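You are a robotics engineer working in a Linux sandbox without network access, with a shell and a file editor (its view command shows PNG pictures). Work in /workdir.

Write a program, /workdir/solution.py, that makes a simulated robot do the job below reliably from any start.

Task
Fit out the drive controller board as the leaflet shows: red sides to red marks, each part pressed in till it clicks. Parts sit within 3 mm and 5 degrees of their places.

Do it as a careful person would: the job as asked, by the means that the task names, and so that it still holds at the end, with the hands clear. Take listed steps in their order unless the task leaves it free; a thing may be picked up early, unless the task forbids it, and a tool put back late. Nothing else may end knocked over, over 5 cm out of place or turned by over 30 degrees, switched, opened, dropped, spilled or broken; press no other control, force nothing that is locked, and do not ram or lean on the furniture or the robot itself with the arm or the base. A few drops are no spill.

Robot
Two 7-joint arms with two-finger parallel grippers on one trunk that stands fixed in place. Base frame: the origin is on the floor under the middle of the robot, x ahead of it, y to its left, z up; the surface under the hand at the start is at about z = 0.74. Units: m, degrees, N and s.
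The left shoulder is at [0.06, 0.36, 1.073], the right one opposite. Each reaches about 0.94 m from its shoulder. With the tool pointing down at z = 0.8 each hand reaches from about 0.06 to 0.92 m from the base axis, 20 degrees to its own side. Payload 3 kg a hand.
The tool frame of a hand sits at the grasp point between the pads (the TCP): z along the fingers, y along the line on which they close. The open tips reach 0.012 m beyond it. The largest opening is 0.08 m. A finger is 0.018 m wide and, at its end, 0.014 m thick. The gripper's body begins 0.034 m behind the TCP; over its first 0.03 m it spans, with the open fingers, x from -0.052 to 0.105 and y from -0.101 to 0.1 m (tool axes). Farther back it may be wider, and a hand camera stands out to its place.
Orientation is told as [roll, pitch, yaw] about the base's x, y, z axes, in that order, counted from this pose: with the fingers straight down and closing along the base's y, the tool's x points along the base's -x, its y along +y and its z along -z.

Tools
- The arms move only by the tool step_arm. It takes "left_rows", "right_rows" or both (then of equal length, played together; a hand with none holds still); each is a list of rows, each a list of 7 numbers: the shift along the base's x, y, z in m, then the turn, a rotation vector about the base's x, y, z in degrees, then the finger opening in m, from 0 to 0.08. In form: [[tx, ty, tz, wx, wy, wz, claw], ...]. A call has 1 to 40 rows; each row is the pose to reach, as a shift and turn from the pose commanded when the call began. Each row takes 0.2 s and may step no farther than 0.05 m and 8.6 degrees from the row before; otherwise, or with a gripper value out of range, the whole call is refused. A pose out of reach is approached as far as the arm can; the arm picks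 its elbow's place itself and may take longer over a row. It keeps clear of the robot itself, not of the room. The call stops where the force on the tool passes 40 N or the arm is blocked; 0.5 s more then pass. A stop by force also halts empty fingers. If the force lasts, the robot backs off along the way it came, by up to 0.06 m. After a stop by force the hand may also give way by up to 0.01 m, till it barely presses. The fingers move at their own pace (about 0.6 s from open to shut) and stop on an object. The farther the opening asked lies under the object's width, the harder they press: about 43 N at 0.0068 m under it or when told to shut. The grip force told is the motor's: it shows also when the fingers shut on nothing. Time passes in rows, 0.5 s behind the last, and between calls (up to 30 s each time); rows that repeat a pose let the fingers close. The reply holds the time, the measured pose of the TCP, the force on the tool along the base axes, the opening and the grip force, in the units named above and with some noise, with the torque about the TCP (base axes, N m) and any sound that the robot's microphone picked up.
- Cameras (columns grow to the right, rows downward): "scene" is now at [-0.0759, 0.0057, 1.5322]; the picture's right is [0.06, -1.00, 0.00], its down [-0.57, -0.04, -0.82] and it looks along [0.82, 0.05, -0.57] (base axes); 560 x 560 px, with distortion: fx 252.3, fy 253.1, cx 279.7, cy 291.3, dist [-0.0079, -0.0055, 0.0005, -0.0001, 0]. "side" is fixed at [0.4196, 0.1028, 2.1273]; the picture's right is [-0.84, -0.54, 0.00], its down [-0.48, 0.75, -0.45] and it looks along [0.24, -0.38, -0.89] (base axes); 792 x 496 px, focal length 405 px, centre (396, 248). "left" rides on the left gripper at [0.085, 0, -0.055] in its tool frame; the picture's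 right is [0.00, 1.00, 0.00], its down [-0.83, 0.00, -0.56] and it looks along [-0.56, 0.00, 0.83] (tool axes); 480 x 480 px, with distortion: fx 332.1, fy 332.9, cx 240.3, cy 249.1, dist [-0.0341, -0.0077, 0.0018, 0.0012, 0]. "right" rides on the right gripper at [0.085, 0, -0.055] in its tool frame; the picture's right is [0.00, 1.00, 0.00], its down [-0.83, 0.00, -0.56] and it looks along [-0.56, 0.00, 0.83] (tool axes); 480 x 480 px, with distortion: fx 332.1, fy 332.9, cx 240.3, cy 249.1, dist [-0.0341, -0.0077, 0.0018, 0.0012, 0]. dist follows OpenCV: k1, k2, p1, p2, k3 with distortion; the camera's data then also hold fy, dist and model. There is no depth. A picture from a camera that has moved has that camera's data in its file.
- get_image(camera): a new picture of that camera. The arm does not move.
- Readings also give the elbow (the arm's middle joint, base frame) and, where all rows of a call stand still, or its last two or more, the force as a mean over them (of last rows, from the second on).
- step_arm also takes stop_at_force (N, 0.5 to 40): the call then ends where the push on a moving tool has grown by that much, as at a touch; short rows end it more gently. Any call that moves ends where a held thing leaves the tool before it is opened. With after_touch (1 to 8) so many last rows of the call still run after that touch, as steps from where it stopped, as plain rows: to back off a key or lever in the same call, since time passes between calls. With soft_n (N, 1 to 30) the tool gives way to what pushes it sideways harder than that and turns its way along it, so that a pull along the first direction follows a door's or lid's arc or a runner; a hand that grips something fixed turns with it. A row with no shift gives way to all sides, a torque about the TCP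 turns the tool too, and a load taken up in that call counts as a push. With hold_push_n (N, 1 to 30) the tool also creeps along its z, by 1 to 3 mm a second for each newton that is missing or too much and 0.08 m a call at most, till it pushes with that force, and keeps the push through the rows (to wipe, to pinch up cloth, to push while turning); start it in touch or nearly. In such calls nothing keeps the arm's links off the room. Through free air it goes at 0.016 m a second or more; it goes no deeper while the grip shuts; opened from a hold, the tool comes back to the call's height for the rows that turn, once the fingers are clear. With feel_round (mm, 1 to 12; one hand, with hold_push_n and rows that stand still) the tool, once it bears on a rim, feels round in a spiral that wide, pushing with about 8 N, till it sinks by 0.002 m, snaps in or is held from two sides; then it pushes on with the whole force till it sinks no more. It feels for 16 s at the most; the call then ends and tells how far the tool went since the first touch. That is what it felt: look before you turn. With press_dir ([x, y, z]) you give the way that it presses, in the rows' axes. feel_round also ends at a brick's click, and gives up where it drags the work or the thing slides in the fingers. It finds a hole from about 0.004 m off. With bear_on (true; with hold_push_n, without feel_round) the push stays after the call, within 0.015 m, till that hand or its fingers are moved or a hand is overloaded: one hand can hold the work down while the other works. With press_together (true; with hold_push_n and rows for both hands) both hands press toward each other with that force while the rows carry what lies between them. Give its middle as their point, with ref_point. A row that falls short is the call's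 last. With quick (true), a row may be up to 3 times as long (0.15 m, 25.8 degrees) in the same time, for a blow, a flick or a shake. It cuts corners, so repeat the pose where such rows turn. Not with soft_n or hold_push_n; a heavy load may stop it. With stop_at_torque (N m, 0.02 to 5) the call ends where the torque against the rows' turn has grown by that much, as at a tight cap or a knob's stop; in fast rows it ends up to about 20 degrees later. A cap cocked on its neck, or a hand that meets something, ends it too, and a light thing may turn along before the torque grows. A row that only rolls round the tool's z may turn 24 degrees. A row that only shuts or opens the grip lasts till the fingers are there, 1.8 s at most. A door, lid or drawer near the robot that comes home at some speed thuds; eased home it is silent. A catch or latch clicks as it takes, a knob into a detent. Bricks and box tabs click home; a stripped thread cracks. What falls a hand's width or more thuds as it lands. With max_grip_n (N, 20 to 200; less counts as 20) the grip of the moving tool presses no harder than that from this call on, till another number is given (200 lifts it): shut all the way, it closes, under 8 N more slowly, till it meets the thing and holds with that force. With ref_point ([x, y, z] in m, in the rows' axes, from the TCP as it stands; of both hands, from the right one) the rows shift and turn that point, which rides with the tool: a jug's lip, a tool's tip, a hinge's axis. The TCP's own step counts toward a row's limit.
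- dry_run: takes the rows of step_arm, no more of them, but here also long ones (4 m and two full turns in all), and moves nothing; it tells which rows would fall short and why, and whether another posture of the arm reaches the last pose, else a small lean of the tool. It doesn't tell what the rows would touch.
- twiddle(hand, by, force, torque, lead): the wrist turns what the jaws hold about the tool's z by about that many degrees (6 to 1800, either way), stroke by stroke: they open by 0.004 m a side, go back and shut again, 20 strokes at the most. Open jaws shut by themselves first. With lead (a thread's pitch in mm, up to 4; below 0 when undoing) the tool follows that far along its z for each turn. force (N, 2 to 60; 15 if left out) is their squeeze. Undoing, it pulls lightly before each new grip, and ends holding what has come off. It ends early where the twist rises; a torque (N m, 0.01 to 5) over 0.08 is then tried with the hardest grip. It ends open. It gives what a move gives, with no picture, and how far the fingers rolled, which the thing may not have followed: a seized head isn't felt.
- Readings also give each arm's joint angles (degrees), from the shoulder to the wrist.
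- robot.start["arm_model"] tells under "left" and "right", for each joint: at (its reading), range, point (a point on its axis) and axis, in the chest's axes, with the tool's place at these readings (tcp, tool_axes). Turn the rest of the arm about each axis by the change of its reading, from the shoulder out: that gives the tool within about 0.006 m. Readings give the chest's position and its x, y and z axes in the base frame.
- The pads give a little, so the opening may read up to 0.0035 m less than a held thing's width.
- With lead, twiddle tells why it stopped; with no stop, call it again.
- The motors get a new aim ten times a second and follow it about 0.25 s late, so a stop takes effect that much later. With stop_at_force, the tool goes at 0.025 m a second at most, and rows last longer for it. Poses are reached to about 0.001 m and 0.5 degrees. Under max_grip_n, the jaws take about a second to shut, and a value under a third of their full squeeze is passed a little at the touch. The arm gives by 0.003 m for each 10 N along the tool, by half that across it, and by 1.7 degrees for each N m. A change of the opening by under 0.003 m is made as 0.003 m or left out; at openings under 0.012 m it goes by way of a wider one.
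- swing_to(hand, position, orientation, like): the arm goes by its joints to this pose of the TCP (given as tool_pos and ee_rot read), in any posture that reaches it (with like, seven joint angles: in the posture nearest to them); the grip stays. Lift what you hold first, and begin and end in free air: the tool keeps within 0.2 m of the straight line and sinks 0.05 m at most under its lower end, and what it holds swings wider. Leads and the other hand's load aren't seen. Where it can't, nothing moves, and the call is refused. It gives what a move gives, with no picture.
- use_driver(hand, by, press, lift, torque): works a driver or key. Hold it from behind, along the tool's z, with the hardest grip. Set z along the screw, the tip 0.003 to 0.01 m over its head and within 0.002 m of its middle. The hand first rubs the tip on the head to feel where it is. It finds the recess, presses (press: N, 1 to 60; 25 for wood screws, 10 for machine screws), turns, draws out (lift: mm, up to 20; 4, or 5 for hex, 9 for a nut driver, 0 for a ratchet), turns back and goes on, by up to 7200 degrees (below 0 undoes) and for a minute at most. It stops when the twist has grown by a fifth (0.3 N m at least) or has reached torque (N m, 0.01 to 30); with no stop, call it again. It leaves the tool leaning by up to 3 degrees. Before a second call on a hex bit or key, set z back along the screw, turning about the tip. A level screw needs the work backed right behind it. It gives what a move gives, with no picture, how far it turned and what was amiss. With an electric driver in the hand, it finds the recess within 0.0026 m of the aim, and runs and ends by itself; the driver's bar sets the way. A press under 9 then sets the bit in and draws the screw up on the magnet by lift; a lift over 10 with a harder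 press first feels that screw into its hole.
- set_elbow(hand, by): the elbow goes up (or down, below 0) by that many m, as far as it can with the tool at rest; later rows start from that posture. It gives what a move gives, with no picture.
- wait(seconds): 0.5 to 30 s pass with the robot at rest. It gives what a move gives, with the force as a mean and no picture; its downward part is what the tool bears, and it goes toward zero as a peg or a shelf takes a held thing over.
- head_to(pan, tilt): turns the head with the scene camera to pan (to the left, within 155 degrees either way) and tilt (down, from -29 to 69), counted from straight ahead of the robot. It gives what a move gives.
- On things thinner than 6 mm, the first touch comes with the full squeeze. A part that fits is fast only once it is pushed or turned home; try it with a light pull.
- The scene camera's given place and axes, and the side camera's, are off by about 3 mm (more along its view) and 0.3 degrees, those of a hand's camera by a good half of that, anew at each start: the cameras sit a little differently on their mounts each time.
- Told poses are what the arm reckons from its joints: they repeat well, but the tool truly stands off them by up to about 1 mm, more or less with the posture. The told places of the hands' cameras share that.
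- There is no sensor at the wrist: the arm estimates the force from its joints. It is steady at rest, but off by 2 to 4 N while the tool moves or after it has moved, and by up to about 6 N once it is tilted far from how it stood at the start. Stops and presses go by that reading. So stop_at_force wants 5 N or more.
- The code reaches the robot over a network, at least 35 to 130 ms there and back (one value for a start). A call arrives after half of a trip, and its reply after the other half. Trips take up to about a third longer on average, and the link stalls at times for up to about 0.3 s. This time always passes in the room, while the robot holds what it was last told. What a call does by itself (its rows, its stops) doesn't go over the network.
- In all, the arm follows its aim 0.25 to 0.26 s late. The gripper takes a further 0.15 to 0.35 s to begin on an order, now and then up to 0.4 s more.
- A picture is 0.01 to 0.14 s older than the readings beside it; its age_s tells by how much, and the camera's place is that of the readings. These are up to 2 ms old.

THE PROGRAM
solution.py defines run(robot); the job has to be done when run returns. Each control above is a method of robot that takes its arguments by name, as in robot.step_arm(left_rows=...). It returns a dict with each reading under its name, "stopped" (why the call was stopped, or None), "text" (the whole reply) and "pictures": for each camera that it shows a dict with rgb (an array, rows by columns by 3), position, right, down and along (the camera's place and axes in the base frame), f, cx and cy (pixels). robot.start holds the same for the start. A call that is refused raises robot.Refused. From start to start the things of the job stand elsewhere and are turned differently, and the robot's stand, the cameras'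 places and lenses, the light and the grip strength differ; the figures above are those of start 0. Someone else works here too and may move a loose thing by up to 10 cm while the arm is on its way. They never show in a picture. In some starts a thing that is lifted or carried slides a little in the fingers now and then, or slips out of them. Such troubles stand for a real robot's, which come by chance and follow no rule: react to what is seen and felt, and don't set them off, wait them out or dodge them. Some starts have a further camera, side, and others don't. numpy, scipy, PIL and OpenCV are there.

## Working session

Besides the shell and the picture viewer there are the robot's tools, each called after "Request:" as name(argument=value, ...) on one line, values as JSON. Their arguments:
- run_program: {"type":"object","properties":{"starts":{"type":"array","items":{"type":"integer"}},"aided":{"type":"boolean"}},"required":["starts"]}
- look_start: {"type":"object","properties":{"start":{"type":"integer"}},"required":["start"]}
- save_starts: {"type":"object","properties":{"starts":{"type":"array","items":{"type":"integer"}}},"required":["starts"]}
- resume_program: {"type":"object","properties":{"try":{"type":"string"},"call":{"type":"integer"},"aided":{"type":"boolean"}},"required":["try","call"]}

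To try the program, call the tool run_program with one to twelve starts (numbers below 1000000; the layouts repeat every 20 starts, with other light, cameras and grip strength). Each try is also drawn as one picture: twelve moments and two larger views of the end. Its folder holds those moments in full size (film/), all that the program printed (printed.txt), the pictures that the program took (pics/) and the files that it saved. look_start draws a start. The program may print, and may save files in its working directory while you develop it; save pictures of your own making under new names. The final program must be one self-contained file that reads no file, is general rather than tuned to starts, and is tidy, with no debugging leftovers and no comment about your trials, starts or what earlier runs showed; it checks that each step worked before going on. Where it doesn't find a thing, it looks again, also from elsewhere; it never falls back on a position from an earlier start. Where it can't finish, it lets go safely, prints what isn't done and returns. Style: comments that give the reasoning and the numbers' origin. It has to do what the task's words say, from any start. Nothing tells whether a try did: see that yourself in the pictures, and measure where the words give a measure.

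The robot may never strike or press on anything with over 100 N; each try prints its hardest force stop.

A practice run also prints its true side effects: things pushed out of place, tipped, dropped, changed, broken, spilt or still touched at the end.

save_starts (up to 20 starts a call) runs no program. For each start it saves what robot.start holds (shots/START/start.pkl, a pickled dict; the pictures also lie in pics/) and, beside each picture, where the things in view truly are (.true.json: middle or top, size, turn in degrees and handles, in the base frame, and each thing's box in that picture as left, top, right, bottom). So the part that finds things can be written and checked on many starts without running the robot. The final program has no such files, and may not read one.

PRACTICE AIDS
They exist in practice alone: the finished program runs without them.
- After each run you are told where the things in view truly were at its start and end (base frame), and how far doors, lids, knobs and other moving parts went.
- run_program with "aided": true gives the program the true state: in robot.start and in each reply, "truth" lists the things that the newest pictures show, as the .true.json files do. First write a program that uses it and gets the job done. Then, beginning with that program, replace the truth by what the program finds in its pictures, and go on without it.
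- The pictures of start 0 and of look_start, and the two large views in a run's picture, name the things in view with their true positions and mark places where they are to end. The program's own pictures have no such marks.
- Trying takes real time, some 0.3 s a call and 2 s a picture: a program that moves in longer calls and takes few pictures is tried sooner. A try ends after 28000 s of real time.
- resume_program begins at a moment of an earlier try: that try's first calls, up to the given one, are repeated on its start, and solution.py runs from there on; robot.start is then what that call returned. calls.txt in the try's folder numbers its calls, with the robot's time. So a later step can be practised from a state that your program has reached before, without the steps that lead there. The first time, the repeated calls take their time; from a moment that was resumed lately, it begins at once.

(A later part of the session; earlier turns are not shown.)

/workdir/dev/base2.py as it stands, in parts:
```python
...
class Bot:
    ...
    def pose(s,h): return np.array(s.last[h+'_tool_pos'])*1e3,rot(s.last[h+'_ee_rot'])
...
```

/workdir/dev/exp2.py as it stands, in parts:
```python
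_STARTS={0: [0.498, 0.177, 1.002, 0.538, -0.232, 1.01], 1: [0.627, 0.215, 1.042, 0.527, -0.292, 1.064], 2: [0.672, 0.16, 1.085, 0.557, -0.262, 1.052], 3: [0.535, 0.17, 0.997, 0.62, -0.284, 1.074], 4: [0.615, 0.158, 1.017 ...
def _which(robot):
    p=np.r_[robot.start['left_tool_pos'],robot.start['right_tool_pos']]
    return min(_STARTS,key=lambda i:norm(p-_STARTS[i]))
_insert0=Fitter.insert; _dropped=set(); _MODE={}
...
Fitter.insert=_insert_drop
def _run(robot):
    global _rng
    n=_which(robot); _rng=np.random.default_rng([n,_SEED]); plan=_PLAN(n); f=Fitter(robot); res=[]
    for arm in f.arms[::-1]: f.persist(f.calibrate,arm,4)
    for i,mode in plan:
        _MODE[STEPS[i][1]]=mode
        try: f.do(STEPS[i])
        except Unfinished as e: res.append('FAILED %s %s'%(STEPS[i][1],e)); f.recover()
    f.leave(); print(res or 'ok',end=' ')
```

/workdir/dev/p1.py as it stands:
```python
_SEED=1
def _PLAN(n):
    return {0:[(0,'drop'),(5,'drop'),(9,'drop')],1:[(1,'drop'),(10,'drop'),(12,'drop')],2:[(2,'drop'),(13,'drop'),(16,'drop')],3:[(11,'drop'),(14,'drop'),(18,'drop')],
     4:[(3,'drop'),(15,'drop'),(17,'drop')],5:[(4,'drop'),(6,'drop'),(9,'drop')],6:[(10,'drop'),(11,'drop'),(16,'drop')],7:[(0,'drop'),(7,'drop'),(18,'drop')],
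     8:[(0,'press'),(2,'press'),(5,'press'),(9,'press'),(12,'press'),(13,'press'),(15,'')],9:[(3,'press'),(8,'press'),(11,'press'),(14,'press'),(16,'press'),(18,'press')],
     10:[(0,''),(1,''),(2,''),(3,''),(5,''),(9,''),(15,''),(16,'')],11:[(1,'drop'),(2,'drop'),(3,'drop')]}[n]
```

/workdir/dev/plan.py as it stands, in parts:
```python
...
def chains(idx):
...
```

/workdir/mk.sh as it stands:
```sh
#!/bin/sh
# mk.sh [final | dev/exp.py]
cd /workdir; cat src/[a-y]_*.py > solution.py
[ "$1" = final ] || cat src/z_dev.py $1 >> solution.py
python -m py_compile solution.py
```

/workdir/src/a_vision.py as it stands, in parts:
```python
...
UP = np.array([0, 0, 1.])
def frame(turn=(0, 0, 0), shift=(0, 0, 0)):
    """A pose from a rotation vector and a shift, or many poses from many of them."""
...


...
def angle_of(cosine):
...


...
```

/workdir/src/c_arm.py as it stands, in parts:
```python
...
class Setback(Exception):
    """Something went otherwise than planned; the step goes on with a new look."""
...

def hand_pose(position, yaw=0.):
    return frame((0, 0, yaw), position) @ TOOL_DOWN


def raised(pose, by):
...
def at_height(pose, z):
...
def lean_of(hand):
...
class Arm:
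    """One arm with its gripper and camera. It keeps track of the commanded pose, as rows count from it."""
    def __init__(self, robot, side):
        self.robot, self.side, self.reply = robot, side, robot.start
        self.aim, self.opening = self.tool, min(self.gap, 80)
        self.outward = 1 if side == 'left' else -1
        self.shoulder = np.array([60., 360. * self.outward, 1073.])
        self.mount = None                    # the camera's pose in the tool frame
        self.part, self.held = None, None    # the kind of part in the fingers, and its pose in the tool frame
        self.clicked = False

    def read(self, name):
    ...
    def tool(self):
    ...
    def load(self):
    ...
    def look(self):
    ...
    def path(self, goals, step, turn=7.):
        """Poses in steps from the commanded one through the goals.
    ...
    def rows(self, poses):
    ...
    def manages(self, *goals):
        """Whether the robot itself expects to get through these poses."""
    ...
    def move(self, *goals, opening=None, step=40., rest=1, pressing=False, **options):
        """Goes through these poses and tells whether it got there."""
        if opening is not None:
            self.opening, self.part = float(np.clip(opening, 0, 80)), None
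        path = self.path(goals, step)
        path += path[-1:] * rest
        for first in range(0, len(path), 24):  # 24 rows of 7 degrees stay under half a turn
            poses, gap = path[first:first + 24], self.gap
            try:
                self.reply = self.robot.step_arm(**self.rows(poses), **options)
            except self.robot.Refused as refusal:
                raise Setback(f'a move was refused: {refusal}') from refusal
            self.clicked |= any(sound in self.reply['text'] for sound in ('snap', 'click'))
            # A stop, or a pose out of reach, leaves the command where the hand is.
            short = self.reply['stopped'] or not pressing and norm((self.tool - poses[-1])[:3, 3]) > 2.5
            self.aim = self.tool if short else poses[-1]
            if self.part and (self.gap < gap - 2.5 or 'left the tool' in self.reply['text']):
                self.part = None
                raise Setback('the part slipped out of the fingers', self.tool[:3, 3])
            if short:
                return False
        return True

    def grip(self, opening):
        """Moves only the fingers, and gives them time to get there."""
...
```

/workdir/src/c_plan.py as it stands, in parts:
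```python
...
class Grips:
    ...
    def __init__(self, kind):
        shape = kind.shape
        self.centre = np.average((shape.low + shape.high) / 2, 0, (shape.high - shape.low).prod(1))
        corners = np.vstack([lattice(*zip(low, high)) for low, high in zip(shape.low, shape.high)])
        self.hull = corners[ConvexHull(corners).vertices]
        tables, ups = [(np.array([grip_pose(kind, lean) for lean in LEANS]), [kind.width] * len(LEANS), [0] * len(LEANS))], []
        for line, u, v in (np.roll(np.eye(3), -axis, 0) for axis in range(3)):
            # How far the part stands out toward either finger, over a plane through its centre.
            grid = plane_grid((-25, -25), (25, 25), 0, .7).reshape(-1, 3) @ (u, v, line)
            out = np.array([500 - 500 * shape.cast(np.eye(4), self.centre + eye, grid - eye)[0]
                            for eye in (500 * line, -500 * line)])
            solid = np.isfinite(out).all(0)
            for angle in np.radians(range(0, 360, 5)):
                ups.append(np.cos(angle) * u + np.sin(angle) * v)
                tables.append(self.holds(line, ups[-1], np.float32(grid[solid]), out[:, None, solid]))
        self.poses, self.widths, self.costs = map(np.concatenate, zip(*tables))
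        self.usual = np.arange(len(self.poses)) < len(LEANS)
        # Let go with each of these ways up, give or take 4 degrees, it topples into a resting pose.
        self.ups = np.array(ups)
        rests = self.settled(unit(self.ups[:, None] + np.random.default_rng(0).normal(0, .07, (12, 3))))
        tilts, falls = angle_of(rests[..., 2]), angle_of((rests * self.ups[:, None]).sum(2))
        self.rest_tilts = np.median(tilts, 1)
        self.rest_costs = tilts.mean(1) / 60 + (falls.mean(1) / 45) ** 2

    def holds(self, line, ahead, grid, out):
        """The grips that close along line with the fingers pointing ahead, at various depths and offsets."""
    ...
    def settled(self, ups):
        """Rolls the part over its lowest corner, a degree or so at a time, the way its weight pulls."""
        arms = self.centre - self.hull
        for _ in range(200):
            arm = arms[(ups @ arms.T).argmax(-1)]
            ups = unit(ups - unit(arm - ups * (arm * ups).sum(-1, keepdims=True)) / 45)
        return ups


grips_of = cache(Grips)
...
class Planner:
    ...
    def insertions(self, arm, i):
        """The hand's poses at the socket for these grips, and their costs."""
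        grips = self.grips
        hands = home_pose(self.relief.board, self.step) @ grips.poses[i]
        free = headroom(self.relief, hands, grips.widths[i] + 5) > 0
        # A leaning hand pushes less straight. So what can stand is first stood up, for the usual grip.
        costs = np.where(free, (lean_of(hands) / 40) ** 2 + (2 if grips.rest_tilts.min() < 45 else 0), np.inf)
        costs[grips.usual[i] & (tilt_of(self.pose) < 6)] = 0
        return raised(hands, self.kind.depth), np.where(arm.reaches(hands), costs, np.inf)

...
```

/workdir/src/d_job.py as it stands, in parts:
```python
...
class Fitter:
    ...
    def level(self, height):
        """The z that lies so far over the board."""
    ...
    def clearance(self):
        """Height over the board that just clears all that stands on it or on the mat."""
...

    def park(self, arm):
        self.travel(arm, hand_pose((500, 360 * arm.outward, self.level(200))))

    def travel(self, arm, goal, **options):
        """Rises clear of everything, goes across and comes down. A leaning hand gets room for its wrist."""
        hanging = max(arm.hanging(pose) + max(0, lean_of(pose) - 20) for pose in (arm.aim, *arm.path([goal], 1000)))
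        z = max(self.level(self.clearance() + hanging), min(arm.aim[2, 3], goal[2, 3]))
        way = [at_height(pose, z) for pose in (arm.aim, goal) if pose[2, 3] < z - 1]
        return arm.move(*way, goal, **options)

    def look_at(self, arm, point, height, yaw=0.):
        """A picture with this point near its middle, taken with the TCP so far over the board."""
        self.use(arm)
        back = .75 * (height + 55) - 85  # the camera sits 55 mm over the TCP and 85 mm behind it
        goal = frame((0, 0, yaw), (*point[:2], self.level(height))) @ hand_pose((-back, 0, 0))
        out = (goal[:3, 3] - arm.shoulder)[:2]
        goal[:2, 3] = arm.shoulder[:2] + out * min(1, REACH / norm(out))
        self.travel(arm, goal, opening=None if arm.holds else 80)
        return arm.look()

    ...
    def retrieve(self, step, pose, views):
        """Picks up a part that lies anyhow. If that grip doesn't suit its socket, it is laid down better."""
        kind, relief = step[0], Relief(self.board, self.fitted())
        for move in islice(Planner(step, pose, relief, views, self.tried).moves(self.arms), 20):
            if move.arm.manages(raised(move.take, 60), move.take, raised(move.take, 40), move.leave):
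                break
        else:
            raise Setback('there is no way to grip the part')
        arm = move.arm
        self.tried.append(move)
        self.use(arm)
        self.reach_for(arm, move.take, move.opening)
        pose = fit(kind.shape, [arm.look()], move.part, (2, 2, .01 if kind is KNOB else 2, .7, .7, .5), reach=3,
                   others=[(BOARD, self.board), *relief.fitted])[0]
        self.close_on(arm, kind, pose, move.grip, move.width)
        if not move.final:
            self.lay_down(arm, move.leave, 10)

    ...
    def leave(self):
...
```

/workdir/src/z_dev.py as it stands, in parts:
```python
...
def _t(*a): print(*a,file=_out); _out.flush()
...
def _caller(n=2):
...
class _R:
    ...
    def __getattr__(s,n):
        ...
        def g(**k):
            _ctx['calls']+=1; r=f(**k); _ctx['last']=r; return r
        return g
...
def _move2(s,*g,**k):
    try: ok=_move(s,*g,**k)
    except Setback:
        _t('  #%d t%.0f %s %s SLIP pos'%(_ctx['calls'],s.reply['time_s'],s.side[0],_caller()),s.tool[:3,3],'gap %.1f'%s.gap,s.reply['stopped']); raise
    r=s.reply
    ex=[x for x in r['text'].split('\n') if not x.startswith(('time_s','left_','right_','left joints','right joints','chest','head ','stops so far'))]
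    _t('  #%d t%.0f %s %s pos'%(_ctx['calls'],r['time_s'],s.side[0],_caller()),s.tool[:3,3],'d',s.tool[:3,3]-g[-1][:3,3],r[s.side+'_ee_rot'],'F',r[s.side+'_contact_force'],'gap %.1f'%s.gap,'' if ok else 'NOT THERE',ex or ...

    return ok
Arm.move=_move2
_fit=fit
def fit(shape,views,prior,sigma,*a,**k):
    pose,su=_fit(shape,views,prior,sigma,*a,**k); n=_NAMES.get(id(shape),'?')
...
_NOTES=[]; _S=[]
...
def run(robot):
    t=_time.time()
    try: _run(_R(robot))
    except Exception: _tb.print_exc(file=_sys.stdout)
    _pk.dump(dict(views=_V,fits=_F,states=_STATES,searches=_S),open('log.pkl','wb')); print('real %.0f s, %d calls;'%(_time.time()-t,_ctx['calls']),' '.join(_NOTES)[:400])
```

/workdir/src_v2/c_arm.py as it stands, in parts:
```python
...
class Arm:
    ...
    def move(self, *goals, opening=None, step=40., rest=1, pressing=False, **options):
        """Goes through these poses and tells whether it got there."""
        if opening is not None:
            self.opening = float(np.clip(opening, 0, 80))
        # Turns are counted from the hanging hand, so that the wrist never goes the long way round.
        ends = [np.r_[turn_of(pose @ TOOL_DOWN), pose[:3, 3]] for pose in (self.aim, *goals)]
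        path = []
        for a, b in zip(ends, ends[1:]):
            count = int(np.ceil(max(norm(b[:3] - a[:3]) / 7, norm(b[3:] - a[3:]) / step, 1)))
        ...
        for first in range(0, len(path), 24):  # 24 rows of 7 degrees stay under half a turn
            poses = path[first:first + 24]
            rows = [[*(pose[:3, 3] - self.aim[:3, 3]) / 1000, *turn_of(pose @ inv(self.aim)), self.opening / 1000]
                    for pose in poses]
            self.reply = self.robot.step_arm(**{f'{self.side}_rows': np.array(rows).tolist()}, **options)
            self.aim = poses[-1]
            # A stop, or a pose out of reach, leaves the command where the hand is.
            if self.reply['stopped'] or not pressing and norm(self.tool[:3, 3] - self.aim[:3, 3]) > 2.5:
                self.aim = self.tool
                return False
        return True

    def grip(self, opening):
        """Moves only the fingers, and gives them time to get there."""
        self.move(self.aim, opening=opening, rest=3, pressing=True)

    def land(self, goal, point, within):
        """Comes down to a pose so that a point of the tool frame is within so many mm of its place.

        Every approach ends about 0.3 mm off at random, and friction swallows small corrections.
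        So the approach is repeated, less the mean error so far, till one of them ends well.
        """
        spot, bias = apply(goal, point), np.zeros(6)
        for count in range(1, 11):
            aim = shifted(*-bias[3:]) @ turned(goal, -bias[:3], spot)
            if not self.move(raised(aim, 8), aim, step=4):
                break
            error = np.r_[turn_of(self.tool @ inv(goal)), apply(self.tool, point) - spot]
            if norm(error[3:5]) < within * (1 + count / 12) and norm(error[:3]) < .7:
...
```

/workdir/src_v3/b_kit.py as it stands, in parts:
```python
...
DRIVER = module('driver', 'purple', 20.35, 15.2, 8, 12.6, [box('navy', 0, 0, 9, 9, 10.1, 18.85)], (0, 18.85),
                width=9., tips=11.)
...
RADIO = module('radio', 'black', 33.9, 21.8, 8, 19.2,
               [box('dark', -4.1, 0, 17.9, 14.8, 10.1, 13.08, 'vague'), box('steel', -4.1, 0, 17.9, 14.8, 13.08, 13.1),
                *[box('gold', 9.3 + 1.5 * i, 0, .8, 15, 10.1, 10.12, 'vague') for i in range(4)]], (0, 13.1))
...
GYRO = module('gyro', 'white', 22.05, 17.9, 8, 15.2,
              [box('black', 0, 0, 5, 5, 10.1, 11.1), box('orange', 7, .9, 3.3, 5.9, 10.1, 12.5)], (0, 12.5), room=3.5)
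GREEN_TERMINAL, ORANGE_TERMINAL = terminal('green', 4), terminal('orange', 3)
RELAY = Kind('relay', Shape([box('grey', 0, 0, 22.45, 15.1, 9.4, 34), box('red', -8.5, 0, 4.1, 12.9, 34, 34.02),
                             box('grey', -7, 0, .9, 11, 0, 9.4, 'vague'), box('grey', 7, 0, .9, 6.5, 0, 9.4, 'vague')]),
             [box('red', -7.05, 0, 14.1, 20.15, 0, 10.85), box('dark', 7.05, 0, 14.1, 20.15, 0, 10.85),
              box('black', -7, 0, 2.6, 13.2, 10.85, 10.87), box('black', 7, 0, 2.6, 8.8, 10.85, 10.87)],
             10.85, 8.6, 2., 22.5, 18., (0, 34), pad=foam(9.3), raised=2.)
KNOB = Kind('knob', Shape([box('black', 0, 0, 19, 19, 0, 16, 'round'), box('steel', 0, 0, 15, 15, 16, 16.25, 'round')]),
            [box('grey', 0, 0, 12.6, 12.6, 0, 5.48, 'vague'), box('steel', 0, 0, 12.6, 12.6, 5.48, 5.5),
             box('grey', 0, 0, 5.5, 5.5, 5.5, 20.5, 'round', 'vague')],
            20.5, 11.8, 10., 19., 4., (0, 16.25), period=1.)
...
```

```bash
cd /workdir && cat > /tmp/t1.py <<'E'
exec(open('/workdir/dev/new.py').read())
for k in (GREEN_TERMINAL,RELAY,KNOB,DRIVER,GYRO):
    g=grips_of(k); print(k.name,g.centre)
    for ax in (0,1):
        i=[j for j in range(ax*72,ax*72+72) if g.ups[j][2]>.85]
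        print('  ',' '.join('%d:%.2f'%(np.degrees(np.arctan2(g.ups[j][1-ax],g.ups[j][2])),g.rest_costs[j]) for j in i))
E
python /tmp/t1.py; python dev/tr.py 012_start26,012_start30 odd 1500
```

```text
green terminal block [ 0.    0.9  11.64]
   30:3.21 25:3.51 20:1.07 14:0.12 10:0.06 4:0.02 0:0.01 -5:0.02 -9:0.06 -15:1.93 -20:2.50 -24:2.51 -29:2.56
   0:0.01 5:0.02 10:0.05 14:0.12 20:0.21 25:0.33 29:0.45 -30:0.45 -24:0.32 -19:0.21 -14:0.12 -10:0.06 -5:0.02
relay [-0.03  0.   21.41]
   30:3.29 25:3.58 20:3.91 14:3.77 10:0.49 4:0.03 0:0.01 -5:0.02 -9:1.40 -15:3.31 -20:3.93 -24:3.58 -29:3.28
   0:0.01 5:0.03 10:0.06 14:0.82 20:2.09 25:3.26 29:3.28 -30:3.30 -24:3.59 -19:1.45 -14:0.56 -10:0.26 -5:0.03
knob [0.   0.   8.08]
   30:0.46 25:0.33 20:0.21 14:0.13 10:0.06 4:0.03 0:0.01 -5:0.03 -9:0.07 -15:0.12 -20:0.21 -24:0.32 -29:0.46
   0:0.01 5:0.03 10:0.06 14:0.12 20:0.22 25:0.33 29:0.46 -30:0.46 -24:0.33 -19:0.21 -14:0.12 -10:0.06 -5:0.03
driver [ 0.   -0.   11.15]
   30:1.59 25:0.32 20:0.21 14:0.12 10:0.06 4:0.03 0:0.02 -5:0.03 -9:0.06 -15:0.12 -20:0.21 -24:0.32 -29:2.53
   0:0.02 5:0.03 10:0.06 14:0.13 20:0.21 25:0.33 29:0.46 -30:0.81 -24:0.32 -19:0.21 -14:0.13 -10:0.07 -5:0.03
gyro [0.31 0.03 8.6 ]
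   30:0.45 25:0.33 20:0.21 14:0.12 10:0.06 4:0.02 0:0.01 -5:0.02 -9:0.06 -15:0.12 -20:0.21 -24:0.32 -29:0.46
   0:0.01 5:0.02 10:0.06 14:0.12 20:0.21 25:0.32 29:0.46 -30:0.46 -24:0.32 -19:0.21 -14:0.12 -10:0.06 -5:0.02
== 012_start26
MOTOR 3 #25 gap20.1 {DROP u 1.1} {SETBACK drop} {S0r110 1.38 t102[-16 88 -9] T 0.8 t105} {MOVE 2.8 r x w21.1 L3 L15>t90} gap20.5 {S1r110 1.06 t89[89 -58 6] T 0.4 t90} {MOVE 1.6 r x w21.1 L39 L40>t10} gap20.1 {S2r110 1.13 t51[84 -44 6] T 0.4 t53} {MOVE 1.5 r x w21.1 L11 L30>t10} gap20.1 {S3r110 1.12 t89[79 -41 6] T 0.3 t90} {MOVE 3.6 r z w19.9 L35 L30>t90} gap18.3 {S4r110 0.94 t88[89 -62 6] T 0.3 t90} {MOVE 2.6 r x w21.1 L53 L30>t5} gap20.1 {S5r110 1.09 t53[83 -43 6] T 0.5 t53} {MOVE 2.9 r x w21.1 L13 L30>t10} gap20.1 {S6r110 1.00 t90[80 -39 6] T 0.3 t90} {MOVE 5.1 l x w21.1 L5 L5>t90} {MOVE 5.1 l x w21.1 L5 L5>t90} {MOVE 5.1 r x w21.1 L5 L5>t90} gap20.1 {S7r110 1.14 t87[100 -60 6] T 0.5 t90} {MOVE 3.8 r z w19.9 L3 L0>t90} gap18.6 {S8r110 0.99 t88[88 -66 6] T 0.5 t90} {MOVE 4.2 l x w21.1 L23 L55>t10} {MOVE 4.3 r x w21.1 L23 L55>t10} gap20.1 {S9r110 0.94 t89[70 -45 6] T 0.5 t90} {MOVE 5.6 r z w19.9 L30 L25>t90} gap18.3 {S10r110 0.94 t88[92 -59 6] T 0.5 t90} {MOVE 5.3 l x w21.1 L23 L55>t10} {MOVE 5.4 r x w21.1 L28 L50>t10} gap20.1 {S11r110 1.21 t88[70 -44 7] T 1.0 t90} {MOVE 7.0 r z w19.9 L15 L10>t90} {MOVE 7.0 r z w19.9 L15 L10>t90} {MOVE 7.4 r z w19.8 L2 L5>t90} {MOVE 7.4 r z w19.8 L2 L5>t90} {MOVE 7.4 r z w19.9 L25 L15>t90} {MOVE 7.4 r z w19.9 L25 L15>t90} {MOVE 7.5 r z w19.9 L55 L30>t90} {MOVE 7.6 r z w19.9 L35 L30>t90} {MOVE 7.7 r z w19.9 L40 L30>t90} {MOVE 7.7 r z w19.9 L40 L30>t90} {MOVE 8.0 l z w19.9 L15 L10>t90} {MOVE 8.1 l x w21.1 L8 L5>t90} {MOVE 8.1 l x w21.1 L8 L5>t
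GYRO #446 {SETBACK the fingers did not get to the part} {S19r110 0.85 t14[161 -19 25]} {S20r20 0.89 t14[162 -19 23]} {MOVE 1.2 r y w17.9 L9 L5>t0} {MOVE 1.2 r y w17.9 L9 L5>t0} {MOVE 1.2 r y w17.9 L3 L10>t5} {MOVE 1.2 r y w17.9 L3 L10>t5} {MOVE 1.2 r y w17.9 L11 L20>t5} {MOVE 1.2 r y w17.9 L11 L20>t5} {MOVE 1.2 r y w17.9 L19 L5>t0} {MOVE 1.2 r y w17.9 L19 L5>t0} {MOVE 1.3 l y w17.9 L16 L20>t10} {MOVE 1.4 r y w17.9 L21 L30>t5} {MOVE 1.4 r y w17.9 L21 L30>t5} {MOVE 1.4 r y w17.9 L29 L10>t5} {MOVE 1.4 r y w17.9 L29 L10>t5} {MOVE 1.4 l y w17.9 L26 L35>t5} {MOVE 1.5 r y w17.9 L39 L20>t5} {MOVE 1.5 r y w17.9 L39 L20>t5} {MOVE 1.5 r y w17.9 L31 L35>t10} {MOVE 1.5 r y w17.9 L31 L35>t10} {MOVE 1.5 r x w22.1 L3 L0>t0} {MOVE 1.6 r x w22.1 L11 L10>t2} {SETBACK there is no way to grip the part} {S21r110 1.29 t5[180 -5 -10]} {MOVE 0.0 r x w22.1 L5 SOCK L0} {MOVE 0.2 r x w22.1 L13 SOCK L8} {MOVE 0.4 r x w22.1 L21 SOCK L16} {MOVE 1.1 r x w22.1 L5 L0>t0} {MOVE 1.2 r x w22.1 L13 L10>t2} {MOVE 1.3 r y w17.9 L5 L0>t0} {MOVE 1.3 r y w17.9 L5 L0>t0} {MOVE 1.3 r x w22.0 L6 L10>t0} {MOVE 1.4 r x w22.1 L21 L10>t6} {MOVE 1.4 r y w17.9 L10 L10>t0} {MOVE 1.4 r y w17.9 L10 L10>t0} {MOVE 1.4 r y w17.9 L12 L10>t0} {MOVE 1.4 r y w17.9 L12 L10>t0} {MOVE 1.5 r x w22.0 L15 L15>t5} {MOVE 1.7 r y w17.9 L19 L15>t5} {MOVE 1.8 r y w17.9 L22 L15>t5} {MOVE 1.8 r y w17.9 L22 L15>t5} {MOVE 1.9 r x w22.0 L25 L25>t5} {MOVE 2.0 r x w22.0 L30 L20>t5} {MOVE 2.1 r y w17.9 L29 L25>t5} {SETBACK there is no way to grip the part
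RELAY 2 #973 {SETBACK the fingers did not get to the part} {S39r110 1.05 t85[214 84 -7] T 33.7 t0} {MOVE 3.3 r z w34.0 L10 L20>t90} {MOVE 3.3 r z w34.0 L5 L35>t90} {MOVE 3.4 r z w34.0 L12 L30>t90} {MOVE 3.4 r z w34.0 L19 L15>t90} {MOVE 3.6 r z w34.0 L22 L20>t90} {MOVE 4.0 r z w34.0 L32 L10>t90} {MOVE 5.3 r z w24.6 L41 L5>t90} {MOVE 5.5 r z w34.0 L8 L30>t90} {MOVE 5.5 r z w34.0 L8 L30>t90} {MOVE 5.6 r z w34.0 L6 L40>t90} {MOVE 5.6 r z w34.0 L6 L20>t90} {MOVE 5.6 r z w34.0 L15 L15>t90} {MOVE 5.6 r z w34.0 L15 L15>t90} {MOVE 5.6 r z w34.0 L17 L25>t90} {MOVE 5.6 r z w34.0 L17 L25>t90} {MOVE 5.7 r z w34.0 L5 L30>t90} {MOVE 5.8 r z w34.0 L10 L15>t90} {MOVE 5.9 r z w34.0 L12 L30>t90} {MOVE 5.9 r z w34.0 L19 L5>t90} {MOVE 6.0 r z w34.0 L27 L15>t90} {SETBACK there is no way to grip the part} {S40r110 1.09 t86[213 82 -4] T 32.9 t0} {MOVE 3.4 r z w34.0 L5 L35>t90} {MOVE 3.4 r z w34.0 L8 L15>t90} {MOVE 3.5 r z w34.0 L14 L30>t90} {MOVE 3.5 r z w34.0 L17 L10>t90} {MOVE 3.8 r z w34.0 L23 L20>t90} {MOVE 4.3 r z w34.0 L33 L10>t90} {MOVE 5.9 r z w24.6 L43 L5>t90} {MOVE 5.8 r z w34.0 L9 L30>t90} {MOVE 5.8 r z w34.0 L9 L30>t90} {MOVE 5.8 r z w34.0 L8 L20>t90} {MOVE 5.8 r z w34.0 L8 L20>t90} {MOVE 5.9 r z w34.0 L17 L15>t90} {MOVE 5.9 r z w34.0 L17 L15>t90} {MOVE 5.9 r z w34.0 L19 L25>t90} {MOVE 5.9 r z w34.0 L19 L25>t90} {MOVE 5.9 r z w34.0 L4 L40>t90} {MOVE 6.0 r z w34.0 L9 L30>t90} {MOVE 6.1 r z w34.0 L12 L10>t90} {MOVE 6.2 r z w34.0 L28 L15>t90} {MOVE 6.2 r z w34.0 L28 L15>t90} {SETBACK there 
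== 012_start30
PACK #25 gap15.2 {DROP u 0.8} {SETBACK drop} {S0r110 1.45 t87[150 100 -11] T 0.5 t90} {S1r20 1.66 t88[150 101 -11] T 0.6 t90} {MOVE 2.6 r x w16.0 L3 L0>t90} gap15.2 {S2r110 1.50 t90[91 -58 6] T 0.4 t90} {MOVE 1.6 r x w16.0 L45 L35>t10} gap15.2 {S3r110 1.49 t59[82 -42 7] T 0.5 t59} {MOVE 2.5 l x w16.0 L2 L50>t10} {MOVE 2.5 r x w16.0 L4 L45>t10} gap15.0 {S4r110 1.48 t88[78 -41 6] T 0.2 t90} {MOVE 4.0 r z w19.9 L30 L25>t90} gap18.1 {S5r110 1.43 t88[91 -60 6] T 0.5 t90} {MOVE 3.4 r x w16.0 L43 L35>t10} gap14.8 {S6r110 1.53 t52[86 -44 7] T 0.6 t53} {MOVE 2.3 r x w16.0 L32 L10>t10} gap15.4 {S7r110 1.46 t88[80 -39 6] T 0.6 t90} {MOVE 4.8 r z w19.9 L44 L35>t90} gap18.5 {S8r110 1.28 t90[98 -46 8] T 0.0 t90} {MOVE 1.6 r y w12.6 L45 L35>t10} gap11.6 {S9r110 1.37 t2[98 -54 10] T 0.8 t0} {MOVE 0.0 r x w16.0 L18 SOCK L16} gap15.1 LL 6.9:4 7.4:10 7.6:14 8.7:20* |8.7 
DRIVE 3 #202 gap7.9 {DROP u 0.1} {SETBACK drop} {S10r110 1.10 t1[-243 70 -8] T 0.4 t0} {MOVE 0.0 l x w9.0 L1 SOCK L0} gap7.9 LLL 2.7:7 4.5:11 7.4:12* |7.4 
SPEED #241 gap19.0 {DROP u 0.2} {SETBACK drop} {S11r110 1.37 t3[246 -5 -8]} {S12r20 1.45 t1[245 -5 -8]} {MOVE 0.0 r x w19.0 L1 SOCK L0} gap19.0 LL 6.8:3 11.1:3 11.3:11 11.4:18 11.5:26 12.6:31* |12.6 
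```

```bash
cd /workdir && python - <<'E'
import pickle
s=pickle.load(open('shots/0/start.pkl','rb')); print([k for k in s])
for i in range(20):
    s=pickle.load(open(f'shots/{i}/start.pkl','rb')); print(i,[s[k] for k in s if 'joint' in k], s['right_ee_rot'],s['left_ee_rot'])
E
grep -h "out of reach" runs/0{07,08,09,10,11}*/trace.txt runs/012_start{23,25,27,29,30}/trace.txt | cut -c1-300 | head
```

```text
['stopped', 'text', 'time_s', 'left_tool_pos', 'left_ee_rot', 'left_contact_force', 'left_ft_torque', 'left_finger_gap', 'left_grip_force', 'left_joint angles', 'left_elbow', 'right_tool_pos', 'right_ee_rot', 'right_contact_force', 'right_ft_torque', 'right_finger_gap', 'right_grip_force', 'right_joint angles', 'right_elbow', 'chest position', 'chest axes', 'head pan, tilt', 'pictures', 'arm_model']
0 [[17.2, -7.3, 5.4, 138.0, 0.9, 49.3, 21.9], [9.7, -4.8, 5.2, 133.7, 0.5, 50.9, 14.5]] [0.0, -0.1, 0.0] [0.0, 0.0, -0.1]
1 [[10.0, 7.8, 4.5, 112.9, -0.7, 59.2, 15.0], [3.7, -12.4, 4.4, 133.6, 1.1, 58.7, 7.4]] [0.0, 0.0, 0.0] [0.0, 0.0, 0.1]
2 [[12.7, 16.3, 6.2, 94.8, -2.0, 69.0, 19.1], [5.6, -5.8, 5.5, 128.3, 0.6, 57.5, 10.8]] [0.0, 0.0, -0.1] [0.2, 0.0, -0.3]
3 [[16.6, -0.8, 5.2, 131.3, 0.1, 49.6, 21.8], [5.2, 2.8, 2.6, 114.5, -0.4, 62.5, 8.0]] [-0.2, -0.1, 0.0] [0.0, 0.0, 0.0]
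4 [[16.7, 10.3, 3.5, 113.5, -0.7, 56.2, 20.6], [4.9, -20.8, 4.6, 142.4, 2.0, 58.4, 8.2]] [0.1, 0.1, -0.2] [0.0, 0.0, 0.0]
5 [[12.4, -10.0, 5.1, 129.6, 1.1, 60.4, 17.0], [6.3, -25.5, 6.6, 140.6, 3.1, 64.8, 10.9]] [0.0, 0.0, 0.0] [0.0, 0.0, 0.1]
6 [[13.7, -12.4, 7.3, 142.6, 2.1, 49.8, 19.4], [7.0, 2.9, 4.7, 114.6, -0.2, 62.5, 11.9]] [0.1, -0.1, -0.1] [0.0, 0.0, -0.2]
7 [[14.5, -0.7, 5.5, 123.8, 0.1, 56.9, 19.9], [4.5, -2.6, 4.7, 128.1, 0.3, 54.6, 9.1]] [0.0, 0.0, 0.0] [0.0, 0.0, -0.1]
8 [[12.2, 8.4, 7.5, 117.7, -1.3, 54.1, 20.4], [3.2, -11.2, -1.3, 131.6, -0.3, 59.5, 2.0]] [0.0, -0.1, 0.0] [0.0, 0.1, 0.0]
9 [[12.3, 6.5, 7.8, 114.7, -1.0, 58.8, 20.6], [2.7, -10.3, 4.8, 131.6, 1.0, 58.7, 6.9]] [0.0, 0.0, 0.0] [0.0, 0.0, -0.1]
10 [[8.5, 5.2, 4.9, 113.7, -0.5, 61.2, 13.6], [5.0, 1.7, 2.0, 117.5, -0.1, 60.8, 7.0]] [0.0, 0.0, 0.0] [0.0, 0.0, -0.1]
11 [[20.2, -9.0, 5.2, 124.4, 0.9, 64.6, 25.0], [6.8, -28.5, 5.6, 143.3, 2.9, 65.1, 10.5]] [0.0, 0.0, 0.0] [0.0, 0.0, 0.1]
12 [[5.2, -2.5, 7.6, 126.2, 0.4, 56.3, 12.6], [-48.3, -16.7, 0.9, 147.9, 0.2, 48.7, -47.6]] [-0.1, 0.0, 0.0] [0.0, 0.0, 0.0]
13 [[20.4, -11.0, 5.6, 128.8, 1.2, 62.2, 25.4], [4.7, 6.1, 4.3, 121.9, -0.6, 52.0, 9.3]] [0.0, 0.0, 0.0] [0.0, 0.0, 0.0]
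14 [[5.9, 4.8, 2.7, 111.5, 0.1, 63.6, 8.8], [9.6, -23.1, 6.4, 141.6, 2.9, 61.4, 14.2]] [0.0, -0.1, -0.1] [-0.3, 0.0, 0.1]
15 [[18.9, -8.4, 5.2, 127.1, 0.9, 61.4, 23.6], [-0.1, -9.1, 1.1, 129.3, 0.1, 59.8, 0.8]] [-0.1, 0.1, 0.1] [0.0, 0.0, -0.1]
16 [[8.8, 14.1, 5.0, 107.3, -1.4, 58.7, 14.4], [6.2, -11.4, 6.5, 141.1, 1.7, 50.3, 11.6]] [0.0, 0.0, 0.0] [0.0, 0.0, -0.1]
17 [[16.4, 10.8, 3.3, 112.6, -0.8, 56.6, 20.0], [5.3, -2.6, 4.7, 126.9, 0.2, 55.6, 9.7]] [0.0, -0.1, 0.1] [0.0, 0.0, -0.1]
18 [[6.9, 6.9, 5.6, 108.0, -0.7, 65.1, 12.8], [-2.2, -7.1, 0.9, 127.9, 0.1, 59.2, -1.4]] [0.0, 0.0, 0.0] [0.0, 0.0, 0.0]
19 [[9.9, -10.1, 6.5, 129.4, 1.3, 60.6, 15.7], [9.7, -3.0, 4.8, 131.6, 0.4, 51.3, 14.2]] [0.0, 0.0, 0.0] [0.0, 0.0, 0.0]
  #36 t56 r touch<run pos [ 630.7 -279.6  803.7] d [ 0.7  0.4 63.7] [-0.3, -39.8, 0.1] F [-2.3, -0.6, 0.1] gap 20.0 NOT THERE ['right hand out of reach, approached as far as the arm can: row 6 (row 6: joint 6 at its end (1 is at the shoulder); short by 0.004 m and 0.0 degrees)']
```

```bash
cd /workdir && cp -r src src_v4 && python - <<'E'
import re
def sub(f,a,b,n=1):
    s=open(f).read(); assert s.count(a)>=1,(f,a); assert n!=1 or s.count(a)==1,(f,a,s.count(a)); open(f,'w').write(s.replace(a,b))
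A,P,J,Z='src/c_arm.py','src/c_plan.py','src/d_job.py','src/z_dev.py'
sub(A,'''def hand_pose(position''','''class OutOfReach(Setback):
    pass


def hand_pose(position''')
sub(A,'''        self.mount = None                    # the camera's''','''        self.posture = self.read('joint angles').tolist()
        self.mount = None                    # the camera's''')
sub(A,'''            poses, gap = path[first:first + 24], self.gap
            try:
                self.reply = self.robot.step_arm(**self.rows(poses), **options)
            except self.robot.Refused as refusal:
                raise Setback(f'a move was refused: {refusal}') from refusal
            self.clicked |= any(sound in self.reply['text'] for sound in ('snap', 'click'))
            # A stop, or a pose out of reach, leaves the command where the hand is.
            short = self.reply['stopped'] or not pressing and norm((self.tool - poses[-1])[:3, 3]) > 2.5
            self.aim = self.tool if short else poses[-1]
            if self.part and (self.gap < gap - 2.5 or 'left the tool' in self.reply['text']):
                self.part = None
                raise Setback('the part slipped out of the fingers', self.tool[:3, 3])
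            if short:
                return False
        return True
''','''            poses = path[first:first + 24]
            if not self.command(self.robot.step_arm, poses[-1], pressing, **self.rows(poses), **options):
                return False
        return True

    def swing(self, position):
        """Goes by the joints to hang at a position, in the posture that the arm began with."""
        return self.command(self.robot.swing_to, hand_pose(position), hand=self.side, like=self.posture,
                            position=np.divide(position, 1000).tolist(), orientation=[0, 0, 0])

    def command(self, control, goal, pressing=False, **arguments):
        """Works one of the robot's controls, listens and feels; tells whether the hand got to the goal."""
        gap = self.gap
        try:
            self.reply = control(**arguments)
        except self.robot.Refused as refusal:
            raise OutOfReach(f'a move was refused: {refusal}') from refusal
        self.clicked |= any(sound in self.reply['text'] for sound in ('snap', 'click'))
        # A stop, or a pose out of reach, leaves the command where the hand is.
        short = (self.reply['stopped'] or 'out of reach' in self.reply['text']
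                 or not pressing and norm((self.tool - goal)[:3, 3]) > 2.5)
        self.aim = self.tool if short else goal
        if self.part and (self.gap < gap - 2.5 or 'left the tool' in self.reply['text']):
            self.part = None
            raise Setback('the part slipped out of the fingers', self.tool[:3, 3])
        return not short
''')
sub(J,'''    def park(self, arm):
        self.travel(arm, hand_pose((500, 360 * arm.outward, self.level(200))))

    def travel(self, arm, goal, **options):
        """Rises clear of everything, goes across and comes down. A leaning hand gets room for its wrist."""
        hanging = max(arm.hanging(pose) + max(0, lean_of(pose) - 20) for pose in (arm.aim, *arm.path([goal], 1000)))
        z = max(self.level(self.clearance() + hanging), min(arm.aim[2, 3], goal[2, 3]))
        way = [at_height(pose, z) for pose in (arm.aim, goal) if pose[2, 3] < z - 1]
        return arm.move(*way, goal, **options)
''','''    def berth(self, arm):
        return 500, 360 * arm.outward, self.level(200)

    def park(self, arm):
        self.travel(arm, hand_pose(self.berth(arm)))

    def way(self, arm, goal):
        """Up clear of everything, across and down. A leaning hand gets room for its wrist."""
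        hanging = max(arm.hanging(pose) + max(0, lean_of(pose) - 20) for pose in (arm.aim, *arm.path([goal], 1000)))
        z = max(self.level(self.clearance() + hanging), min(arm.aim[2, 3], goal[2, 3]))
        return [*(at_height(pose, z) for pose in (arm.aim, goal) if pose[2, 3] < z - 1), goal]

    def travel(self, arm, goal, **options):
        """A wrist that has leaned far may be caught at its joints' ends. Then the arm first swings free, high up."""
        if not (arm.manages(*self.way(arm, goal)) and arm.move(*self.way(arm, goal), **options)):
            arm.move(at_height(arm.aim, self.level(200)))
            arm.swing(self.berth(arm))
            if not arm.move(*self.way(arm, goal), **options):
                raise OutOfReach('the hand does not get where it should')
''')
sub(J,'''        self.travel(arm, goal, opening=None if arm.holds else 80)
        return arm.look()''','''        with suppress(OutOfReach):  # a picture from nearby will do
            self.travel(arm, goal, opening=None if arm.holds else 80)
        return arm.look()''')
sub(J,'''            if move.arm.manages(raised(move.take, 60), move.take, raised(move.take, 40), move.leave):
''','''            there = raised(move.take, 60), move.take, raised(move.take, 40), raised(move.leave, 40), move.leave
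            back = raised(move.leave, 80), hand_pose(move.leave[:3, 3] + 80 * UP)
            if move.arm.manages(*there, *back):
''')
sub(P,'''        self.hull = corners[ConvexHull(corners).vertices]
''','''        self.hull = corners[ConvexHull(corners).vertices]
''')
sub(P,'''        self.rest_costs = tilts.mean(1) / 60 + (falls.mean(1) / 45) ** 2
''','''        self.rest_costs = tilts.mean(1) / 60 + (falls.mean(1) / 45) ** 2
        self.stands_firmly = (self.rest_tilts[angle_of(self.ups[:, 2]) < 16] < 10).all()
''')
sub(P,'''        arms = self.centre - self.hull
''','''        # A foot is tapered to find its socket, so it stands on less than its width.
        arms = self.centre - self.hull + np.clip(self.hull, -1.5, 1.5) * (self.hull[:, 2:] == 0)
''')
sub(P,'''        # A leaning hand pushes less straight. So what can stand is first stood up, for the usual grip.
        costs = np.where(free, (lean_of(hands) / 40) ** 2 + (2 if grips.rest_tilts.min() < 45 else 0), np.inf)
''','''        # A leaning hand pushes less straight. So what stands firmly is first stood up, for the usual grip.
        costs = np.where(free, (lean_of(hands) / 40) ** 2 + 2 * grips.stands_firmly, np.inf)
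''')
sub(Z,"    except Exception: _tb.print_exc(file=_sys.stdout)","    except Exception: _t(_tb.format_exc()); print('CRASH',_tb.format_exc().strip().split('\\n')[-1][:200])")
sub(Z,"r[s.side+'_contact_force'],'gap %.1f'%s.gap,'' if ok else 'NOT THERE',ex or '')","r[s.side+'_contact_force'],'gap %.1f'%s.gap,'' if ok else 'NOT THERE %s'%r[s.side+'_joint angles'],ex or '')")
sub(Z,"_fit=fit\n","""_swing=Arm.swing
def _swing2(s,p):
    _t('  !SWING from',s.tool[:3,3],s.read('joint angles')); _NOTES.append(_ctx['step']+':SWING'); ok=_swing(s,p); _t('  swung',ok,s.reply['text'][:200].replace('\\n','|'),s.read('joint angles')); return ok
Arm.swing=_swing2
_manages=Arm.manages
def _manages2(s,*g):
    ok=_manages(s,*g)
    if not ok: _t('  !VETO',_caller().split('<')[0]); _t('    ',_ctx['last']['text'][:400].replace('\\n','|'))
    return ok
Arm.manages=_manages2
_fit=fit
""")
sub(Z,"            _ctx['calls']+=1; r=f(**k)","            _ctx['calls']+=1; r=f(**k)")
E
python /tmp/t1.py; cat > /tmp/t2.py <<'E'
exec(open('/workdir/dev/plan.py').read())
print({k.name:bool(grips_of(k).stands_firmly) for k in (GREEN_TERMINAL,ORANGE_TERMINAL,RELAY,KNOB,DRIVER,GYRO,RADIO)})
chains([i for i,d in enumerate(D) if 'terminal' in d['step'][0].name or d['step'][0] is RELAY or d['step'][0] is KNOB])
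E
python /tmp/t2.py
```

```text
green terminal block [ 0.    0.9  11.64]
   30:3.20 25:3.50 20:3.85 14:1.67 10:0.40 4:0.02 0:0.01 -5:0.96 -9:1.77 -15:1.57 -20:1.40 -24:1.24 -29:1.13
   0:0.01 5:0.02 10:0.06 14:0.13 20:0.21 25:0.32 29:0.45 -30:0.66 -24:0.32 -19:0.21 -14:0.13 -10:0.06 -5:0.03
relay [-0.03  0.   21.41]
   30:3.29 25:3.58 20:3.93 14:4.27 10:3.56 4:0.43 0:0.01 -5:0.70 -9:3.56 -15:4.29 -20:3.94 -24:3.60 -29:3.28
   0:0.01 5:0.02 10:0.25 14:1.43 20:3.14 25:3.60 29:3.29 -30:3.28 -24:3.59 -19:3.54 -14:1.43 -10:0.26 -5:0.02
knob [0.   0.   8.08]
   30:0.46 25:0.32 20:0.21 14:0.12 10:0.06 4:0.03 0:0.01 -5:0.03 -9:0.07 -15:0.13 -20:0.21 -24:0.32 -29:0.45
   0:0.01 5:0.03 10:0.06 14:0.13 20:0.21 25:0.31 29:0.46 -30:0.47 -24:0.32 -19:0.21 -14:0.12 -10:0.07 -5:0.03
driver [ 0.   -0.   11.15]
   30:4.60 25:1.74 20:0.21 14:0.13 10:0.06 4:0.03 0:0.01 -5:0.03 -9:0.06 -15:0.12 -20:0.21 -24:2.74 -29:4.76
   0:0.01 5:0.03 10:0.06 14:0.13 20:0.21 25:0.32 29:0.80 -30:0.80 -24:0.67 -19:0.21 -14:0.12 -10:0.06 -5:0.03
gyro [0.31 0.03 8.6 ]
   30:0.46 25:0.32 20:0.20 14:0.12 10:0.06 4:0.03 0:0.01 -5:0.02 -9:0.06 -15:0.12 -20:0.21 -24:0.32 -29:0.46
   0:0.01 5:0.03 10:0.06 14:0.13 20:0.21 25:0.32 29:0.46 -30:0.45 -24:0.32 -19:0.22 -14:0.12 -10:0.06 -5:0.02
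{'green terminal block': False, 'orange terminal block': False, 'relay': False, 'knob': True, 'driver': True, 'gyro': True, 'radio': True}
1 MOTOR 1 t90 (2s): 2.6 l y w13 L2 L0>t90 | 1.2 r y w13 L60 SOCK L30
2 MOTOR 2 t89 (2s): 2.9 l z w20 L1 L0>t90 | 1.2 r y w13 L60 SOCK L30
3 MOTOR 3 t50 (2s): 3.8 l x w21 L25 L25>t0 | 0.0 r x w21 L0 SOCK L0
4 MOTOR 4 t1 (3s): 0.2 l x w21 L13 SOCK L12
20 MOTOR 1 t89 (1s): 2.6 l x w21 L1 L0>t90 | 1.2 r x w21 L60 SOCK L30
21 MOTOR 2 t89 (2s): 2.6 l x w21 L1 L0>t90 | 1.2 r x w21 L60 SOCK L30
22 MOTOR 3 t89 (1s): 2.6 l x w21 L1 L0>t90 | 1.2 r x w21 L60 SOCK L30
23 MOTOR 4 t90 (1s): 2.8 l x w21 L10 L10>t90 | 1.2 r x w21 L60 SOCK L30
18 SPEED t0 (3s): 1.3 r x w19 L0 SOCK L0
36 SPEED t0 (3s): 0.0 r x w19 L0 SOCK L0
47 SPEED t88 (2s): 2.6 r z w16 L2 L25>t90 | 1.5 r y w19 L35 L40>t10 | 0.0 r x w19 L0 SOCK L0
61 SPEED t1 (2s): 1.1 r y w19 L1 L0>t0 | 0.0 r x w19 L0 SOCK L0
71 SPEED t1 (2s): 0.2 r x w19 L15 SOCK L16
78 SPEED t1 (2s): 0.0 r x w19 L1 SOCK L0
0 PACK t89 (2s): 2.7 r z w20 L3 L5>t90 | 1.2 r y w13 L60 SOCK L30
19 PACK t2 (2s): 0.0 r x w16 L2 SOCK L0
16 RELAY 1 t49 (2s): 0.6 r x w22 L30 SOCK L20
17 RELAY 2 t58 (2s): 1.3 r y w15 L23 SOCK L35
34 RELAY 1 t90 (2s): 2.2 r y w15 L25 L60>t5 | 0.0 r x w22 L0 SOCK L0
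35 RELAY 2 t95 (2s): 2.9 r z w25 L14 L10>t90 | 1.2 r x w22 L60 SOCK L30
45 RELAY 1 t95 (2s): 2.8 r x w22 L8 L5>t90 | 1.1 r x w22 L60 SOCK L30
46 RELAY 2 t90 (1s): 2.9 r z w25 L3 L30>t90 | 1.1 r x w22 L60 SOCK L30
59 RELAY 1 t22 (3s): 0.2 r x w22 L18 SOCK L4
60 RELAY 2 t22 (4s): 0.2 r x w22 L17 SOCK L5
69 RELAY 1 t95 (2s): 3.0 r z w25 L6 L30>t90 | 1.1 r x w22 L60 SOCK L30
70 RELAY 2 t59 (2s): 1.3 r y w15 L24 SOCK L35
76 RELAY 1 t89 (2s): 2.7 r x w22 L34 L55>t0 | 0.0 r x w22 L0 SOCK L0
77 RELAY 2 t92 (2s): 2.9 r z w25 L6 L20>t90 | 1.7 r x w22 L45 L45>t0 | 0.0 r x w22 L0 SOCK L0
```

```bash
cd /workdir && python - <<'E'
s=open('dev/exp2.py').read().split('\n')
s=[l for l in s if not l.startswith('_STARTS')]
s='\n'.join(s).replace("    return min(_STARTS,key=lambda i:norm(p-_STARTS[i]))","    return int(round(np.abs(p)@[1e4,3e4,7e4,11e4,13e4,17e4]))")
s=s.replace("f.leave(); print(res or 'ok',end=' ')","f.leave(); print([i for i,_ in plan],res or 'ok',end=' ')")
open('dev/exp2.py','w').write(s)
open('dev/p1.py','w').write('''_SEED=2
def _PLAN(n):
    r=np.random.default_rng(n)
    return [(int(i),'drop') for i in sorted([*r.choice(5,2,replace=False),r.choice([9,10,11]),r.choice([16,17])])]
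''')
open('dev/exp3.py','w').write('''def _run(robot):
    f=Fitter(robot); f.board=frame((0,0,-90),(692,-48,768)); f.board_known=True; a=f.active=f.arms[0]; a.posture=[9.7,-4.8,5.2,133.7,0.5,50.9,14.5]
    print(a.read('joint angles'))
    f.look_at(a,np.array([635,-139,780.]),95,-70); print(a.tool[:3,3],a.read('ee_rot'),a.read('joint angles'))
''')
E
./mk.sh dev/exp3.py
```

```text
(no output)
```

Request:
resume_program(try="012_start26", call=231, aided=true)

```text
start 26: the program ran to its end; ended at 532 s after 5 calls; force stops 0; side effects: none; picture: runs/013_start26/film.png
truly, at the start (base frame, m): drive controller board middle [0.693, -0.047, 0.769], turned -90.0 degrees; purple driver module middle [0.764, 0.237, 0.761], turned -90.0 degrees; green terminal block middle [0.828, 0.237, 0.762], turned -90.0 degrees; purple driver module middle [0.764, 0.195, 0.761], turned -90.0 degrees; green terminal block middle [0.828, 0.195, 0.762], turned -90.0 degrees; purple driver module middle [0.764, 0.153, 0.761], turned -90.0 degrees; green terminal block middle [0.828, 0.153, 0.762], turned -90.0 degrees; purple driver module middle [0.763, 0.111, 0.761], turned -90.0 degrees; green terminal block middle [0.828, 0.111, 0.762], turned -90.0 degrees; orange terminal block middle [0.826, -0.333, 0.762], turned -90.0 degrees; red fuse middle [0.825, -0.208, 0.763], turned -90.0 degrees; blue fuse middle [0.824, -0.246, 0.763], turned -90.0 degrees; yellow fuse middle [0.824, -0.284, 0.763], turned -90.0 degrees; blue processor module middle [0.704, 0.213, 0.758], turned -90.0 degrees; black radio module middle [0.704, 0.133, 0.758], turned -90.0 degrees; grey relay middle [0.758, -0.228, 0.77], turned -90.0 degrees
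truly, at the end (base frame, m): drive controller board middle [0.693, -0.047, 0.769], turned -90.0 degrees; purple driver module middle [0.764, 0.237, 0.761], turned -90.0 degrees; green terminal block middle [0.828, 0.237, 0.762], turned -90.0 degrees; purple driver module middle [0.764, 0.195, 0.761], turned -90.0 degrees; green terminal block middle [0.648, -0.118, 0.774], turned -29.0 degrees; purple driver module middle [0.764, 0.153, 0.761], turned -90.0 degrees; green terminal block middle [0.828, 0.153, 0.762], turned -90.0 degrees; purple driver module middle [0.763, 0.111, 0.761], turned -90.0 degrees; green terminal block middle [0.828, 0.111, 0.762], turned -90.0 degrees; orange terminal block middle [0.826, -0.333, 0.762], turned -90.0 degrees; yellow fuse middle [0.824, -0.284, 0.763], turned -90.0 degrees; blue processor module middle [0.704, 0.213, 0.758], turned -90.0 degrees; black radio module middle [0.704, 0.133, 0.758], turned -90.0 degrees; grey relay middle [0.758, -0.228, 0.77], turned -90.0 degrees; grey relay middle [0.757, -0.288, 0.77], turned -90.0 degrees; teal display module middle [0.644, 0.173, 0.758], turned -90.0 degrees
[-19.9  57.6  48.5  84.6 163.6 -33.  -62.4]
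[ 625.6 -113.1  862.4] [ -0.1   0.2 -70. ] [ 21.   28.    2.7 112.5  -1.6  39.6  94.6]
real 7 s, 5 calls; :SWING
```

```bash
cd /workdir && cut -c1-420 runs/013_start26/trace.txt; ./mk.sh "dev/exp2.py dev/p1.py"
```

```text
  !VETO travel
     right hand would fall short: row 1, 2, 3 (row 1: joint 5, 6 at its end (1 is at the shoulder); short by 0.007 m and 14.0 degrees; another posture of the arm reaches the last pose)
  #2 t524 r travel<look_at pos [ 632.  -128.9  859.9] d [  -1.    -1.7 -108.1] [7.5, 33.5, -97.4] F [0.3, 1.7, -1.9] gap 79.7 NOT THERE [-20.7, 56.1, 49.3, 85.7, 163.6, -33.1, -61.9] ['right hand out of reach, approached as far as the arm can: row 1 (row 1: joint 5, 6 at its end (1 is at the shoulder); short by 0.018 m and 0.0 degrees)']
  !SWING from [ 632.  -128.9  859.9] [-20.7  56.1  49.3  85.7 163.6 -33.1 -61.9]
  swung True time_s: 528.8|left_tool_pos: [0.5004, 0.3592, 0.9678]|left_ee_rot: [-0.1, -0.2, -0.1]|left_contact_force: [0.9, 2.1, -0.2]|left_ft_torque: [-0.21, 0.09, -0.06]|left_finger_gap: 0.0264|left_grip_force: [  2.   -9.7  -2.1 146.5  -0.3  43.    0.3]
  #4 t532 r travel<look_at pos [ 625.6 -113.1  862.4] d [ 0.01  0.06 -0.6 ] [-0.1, 0.2, -70.0] F [0.1, 0.1, -0.2] gap 79.7  
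  #5 look 0 look_at<run
```

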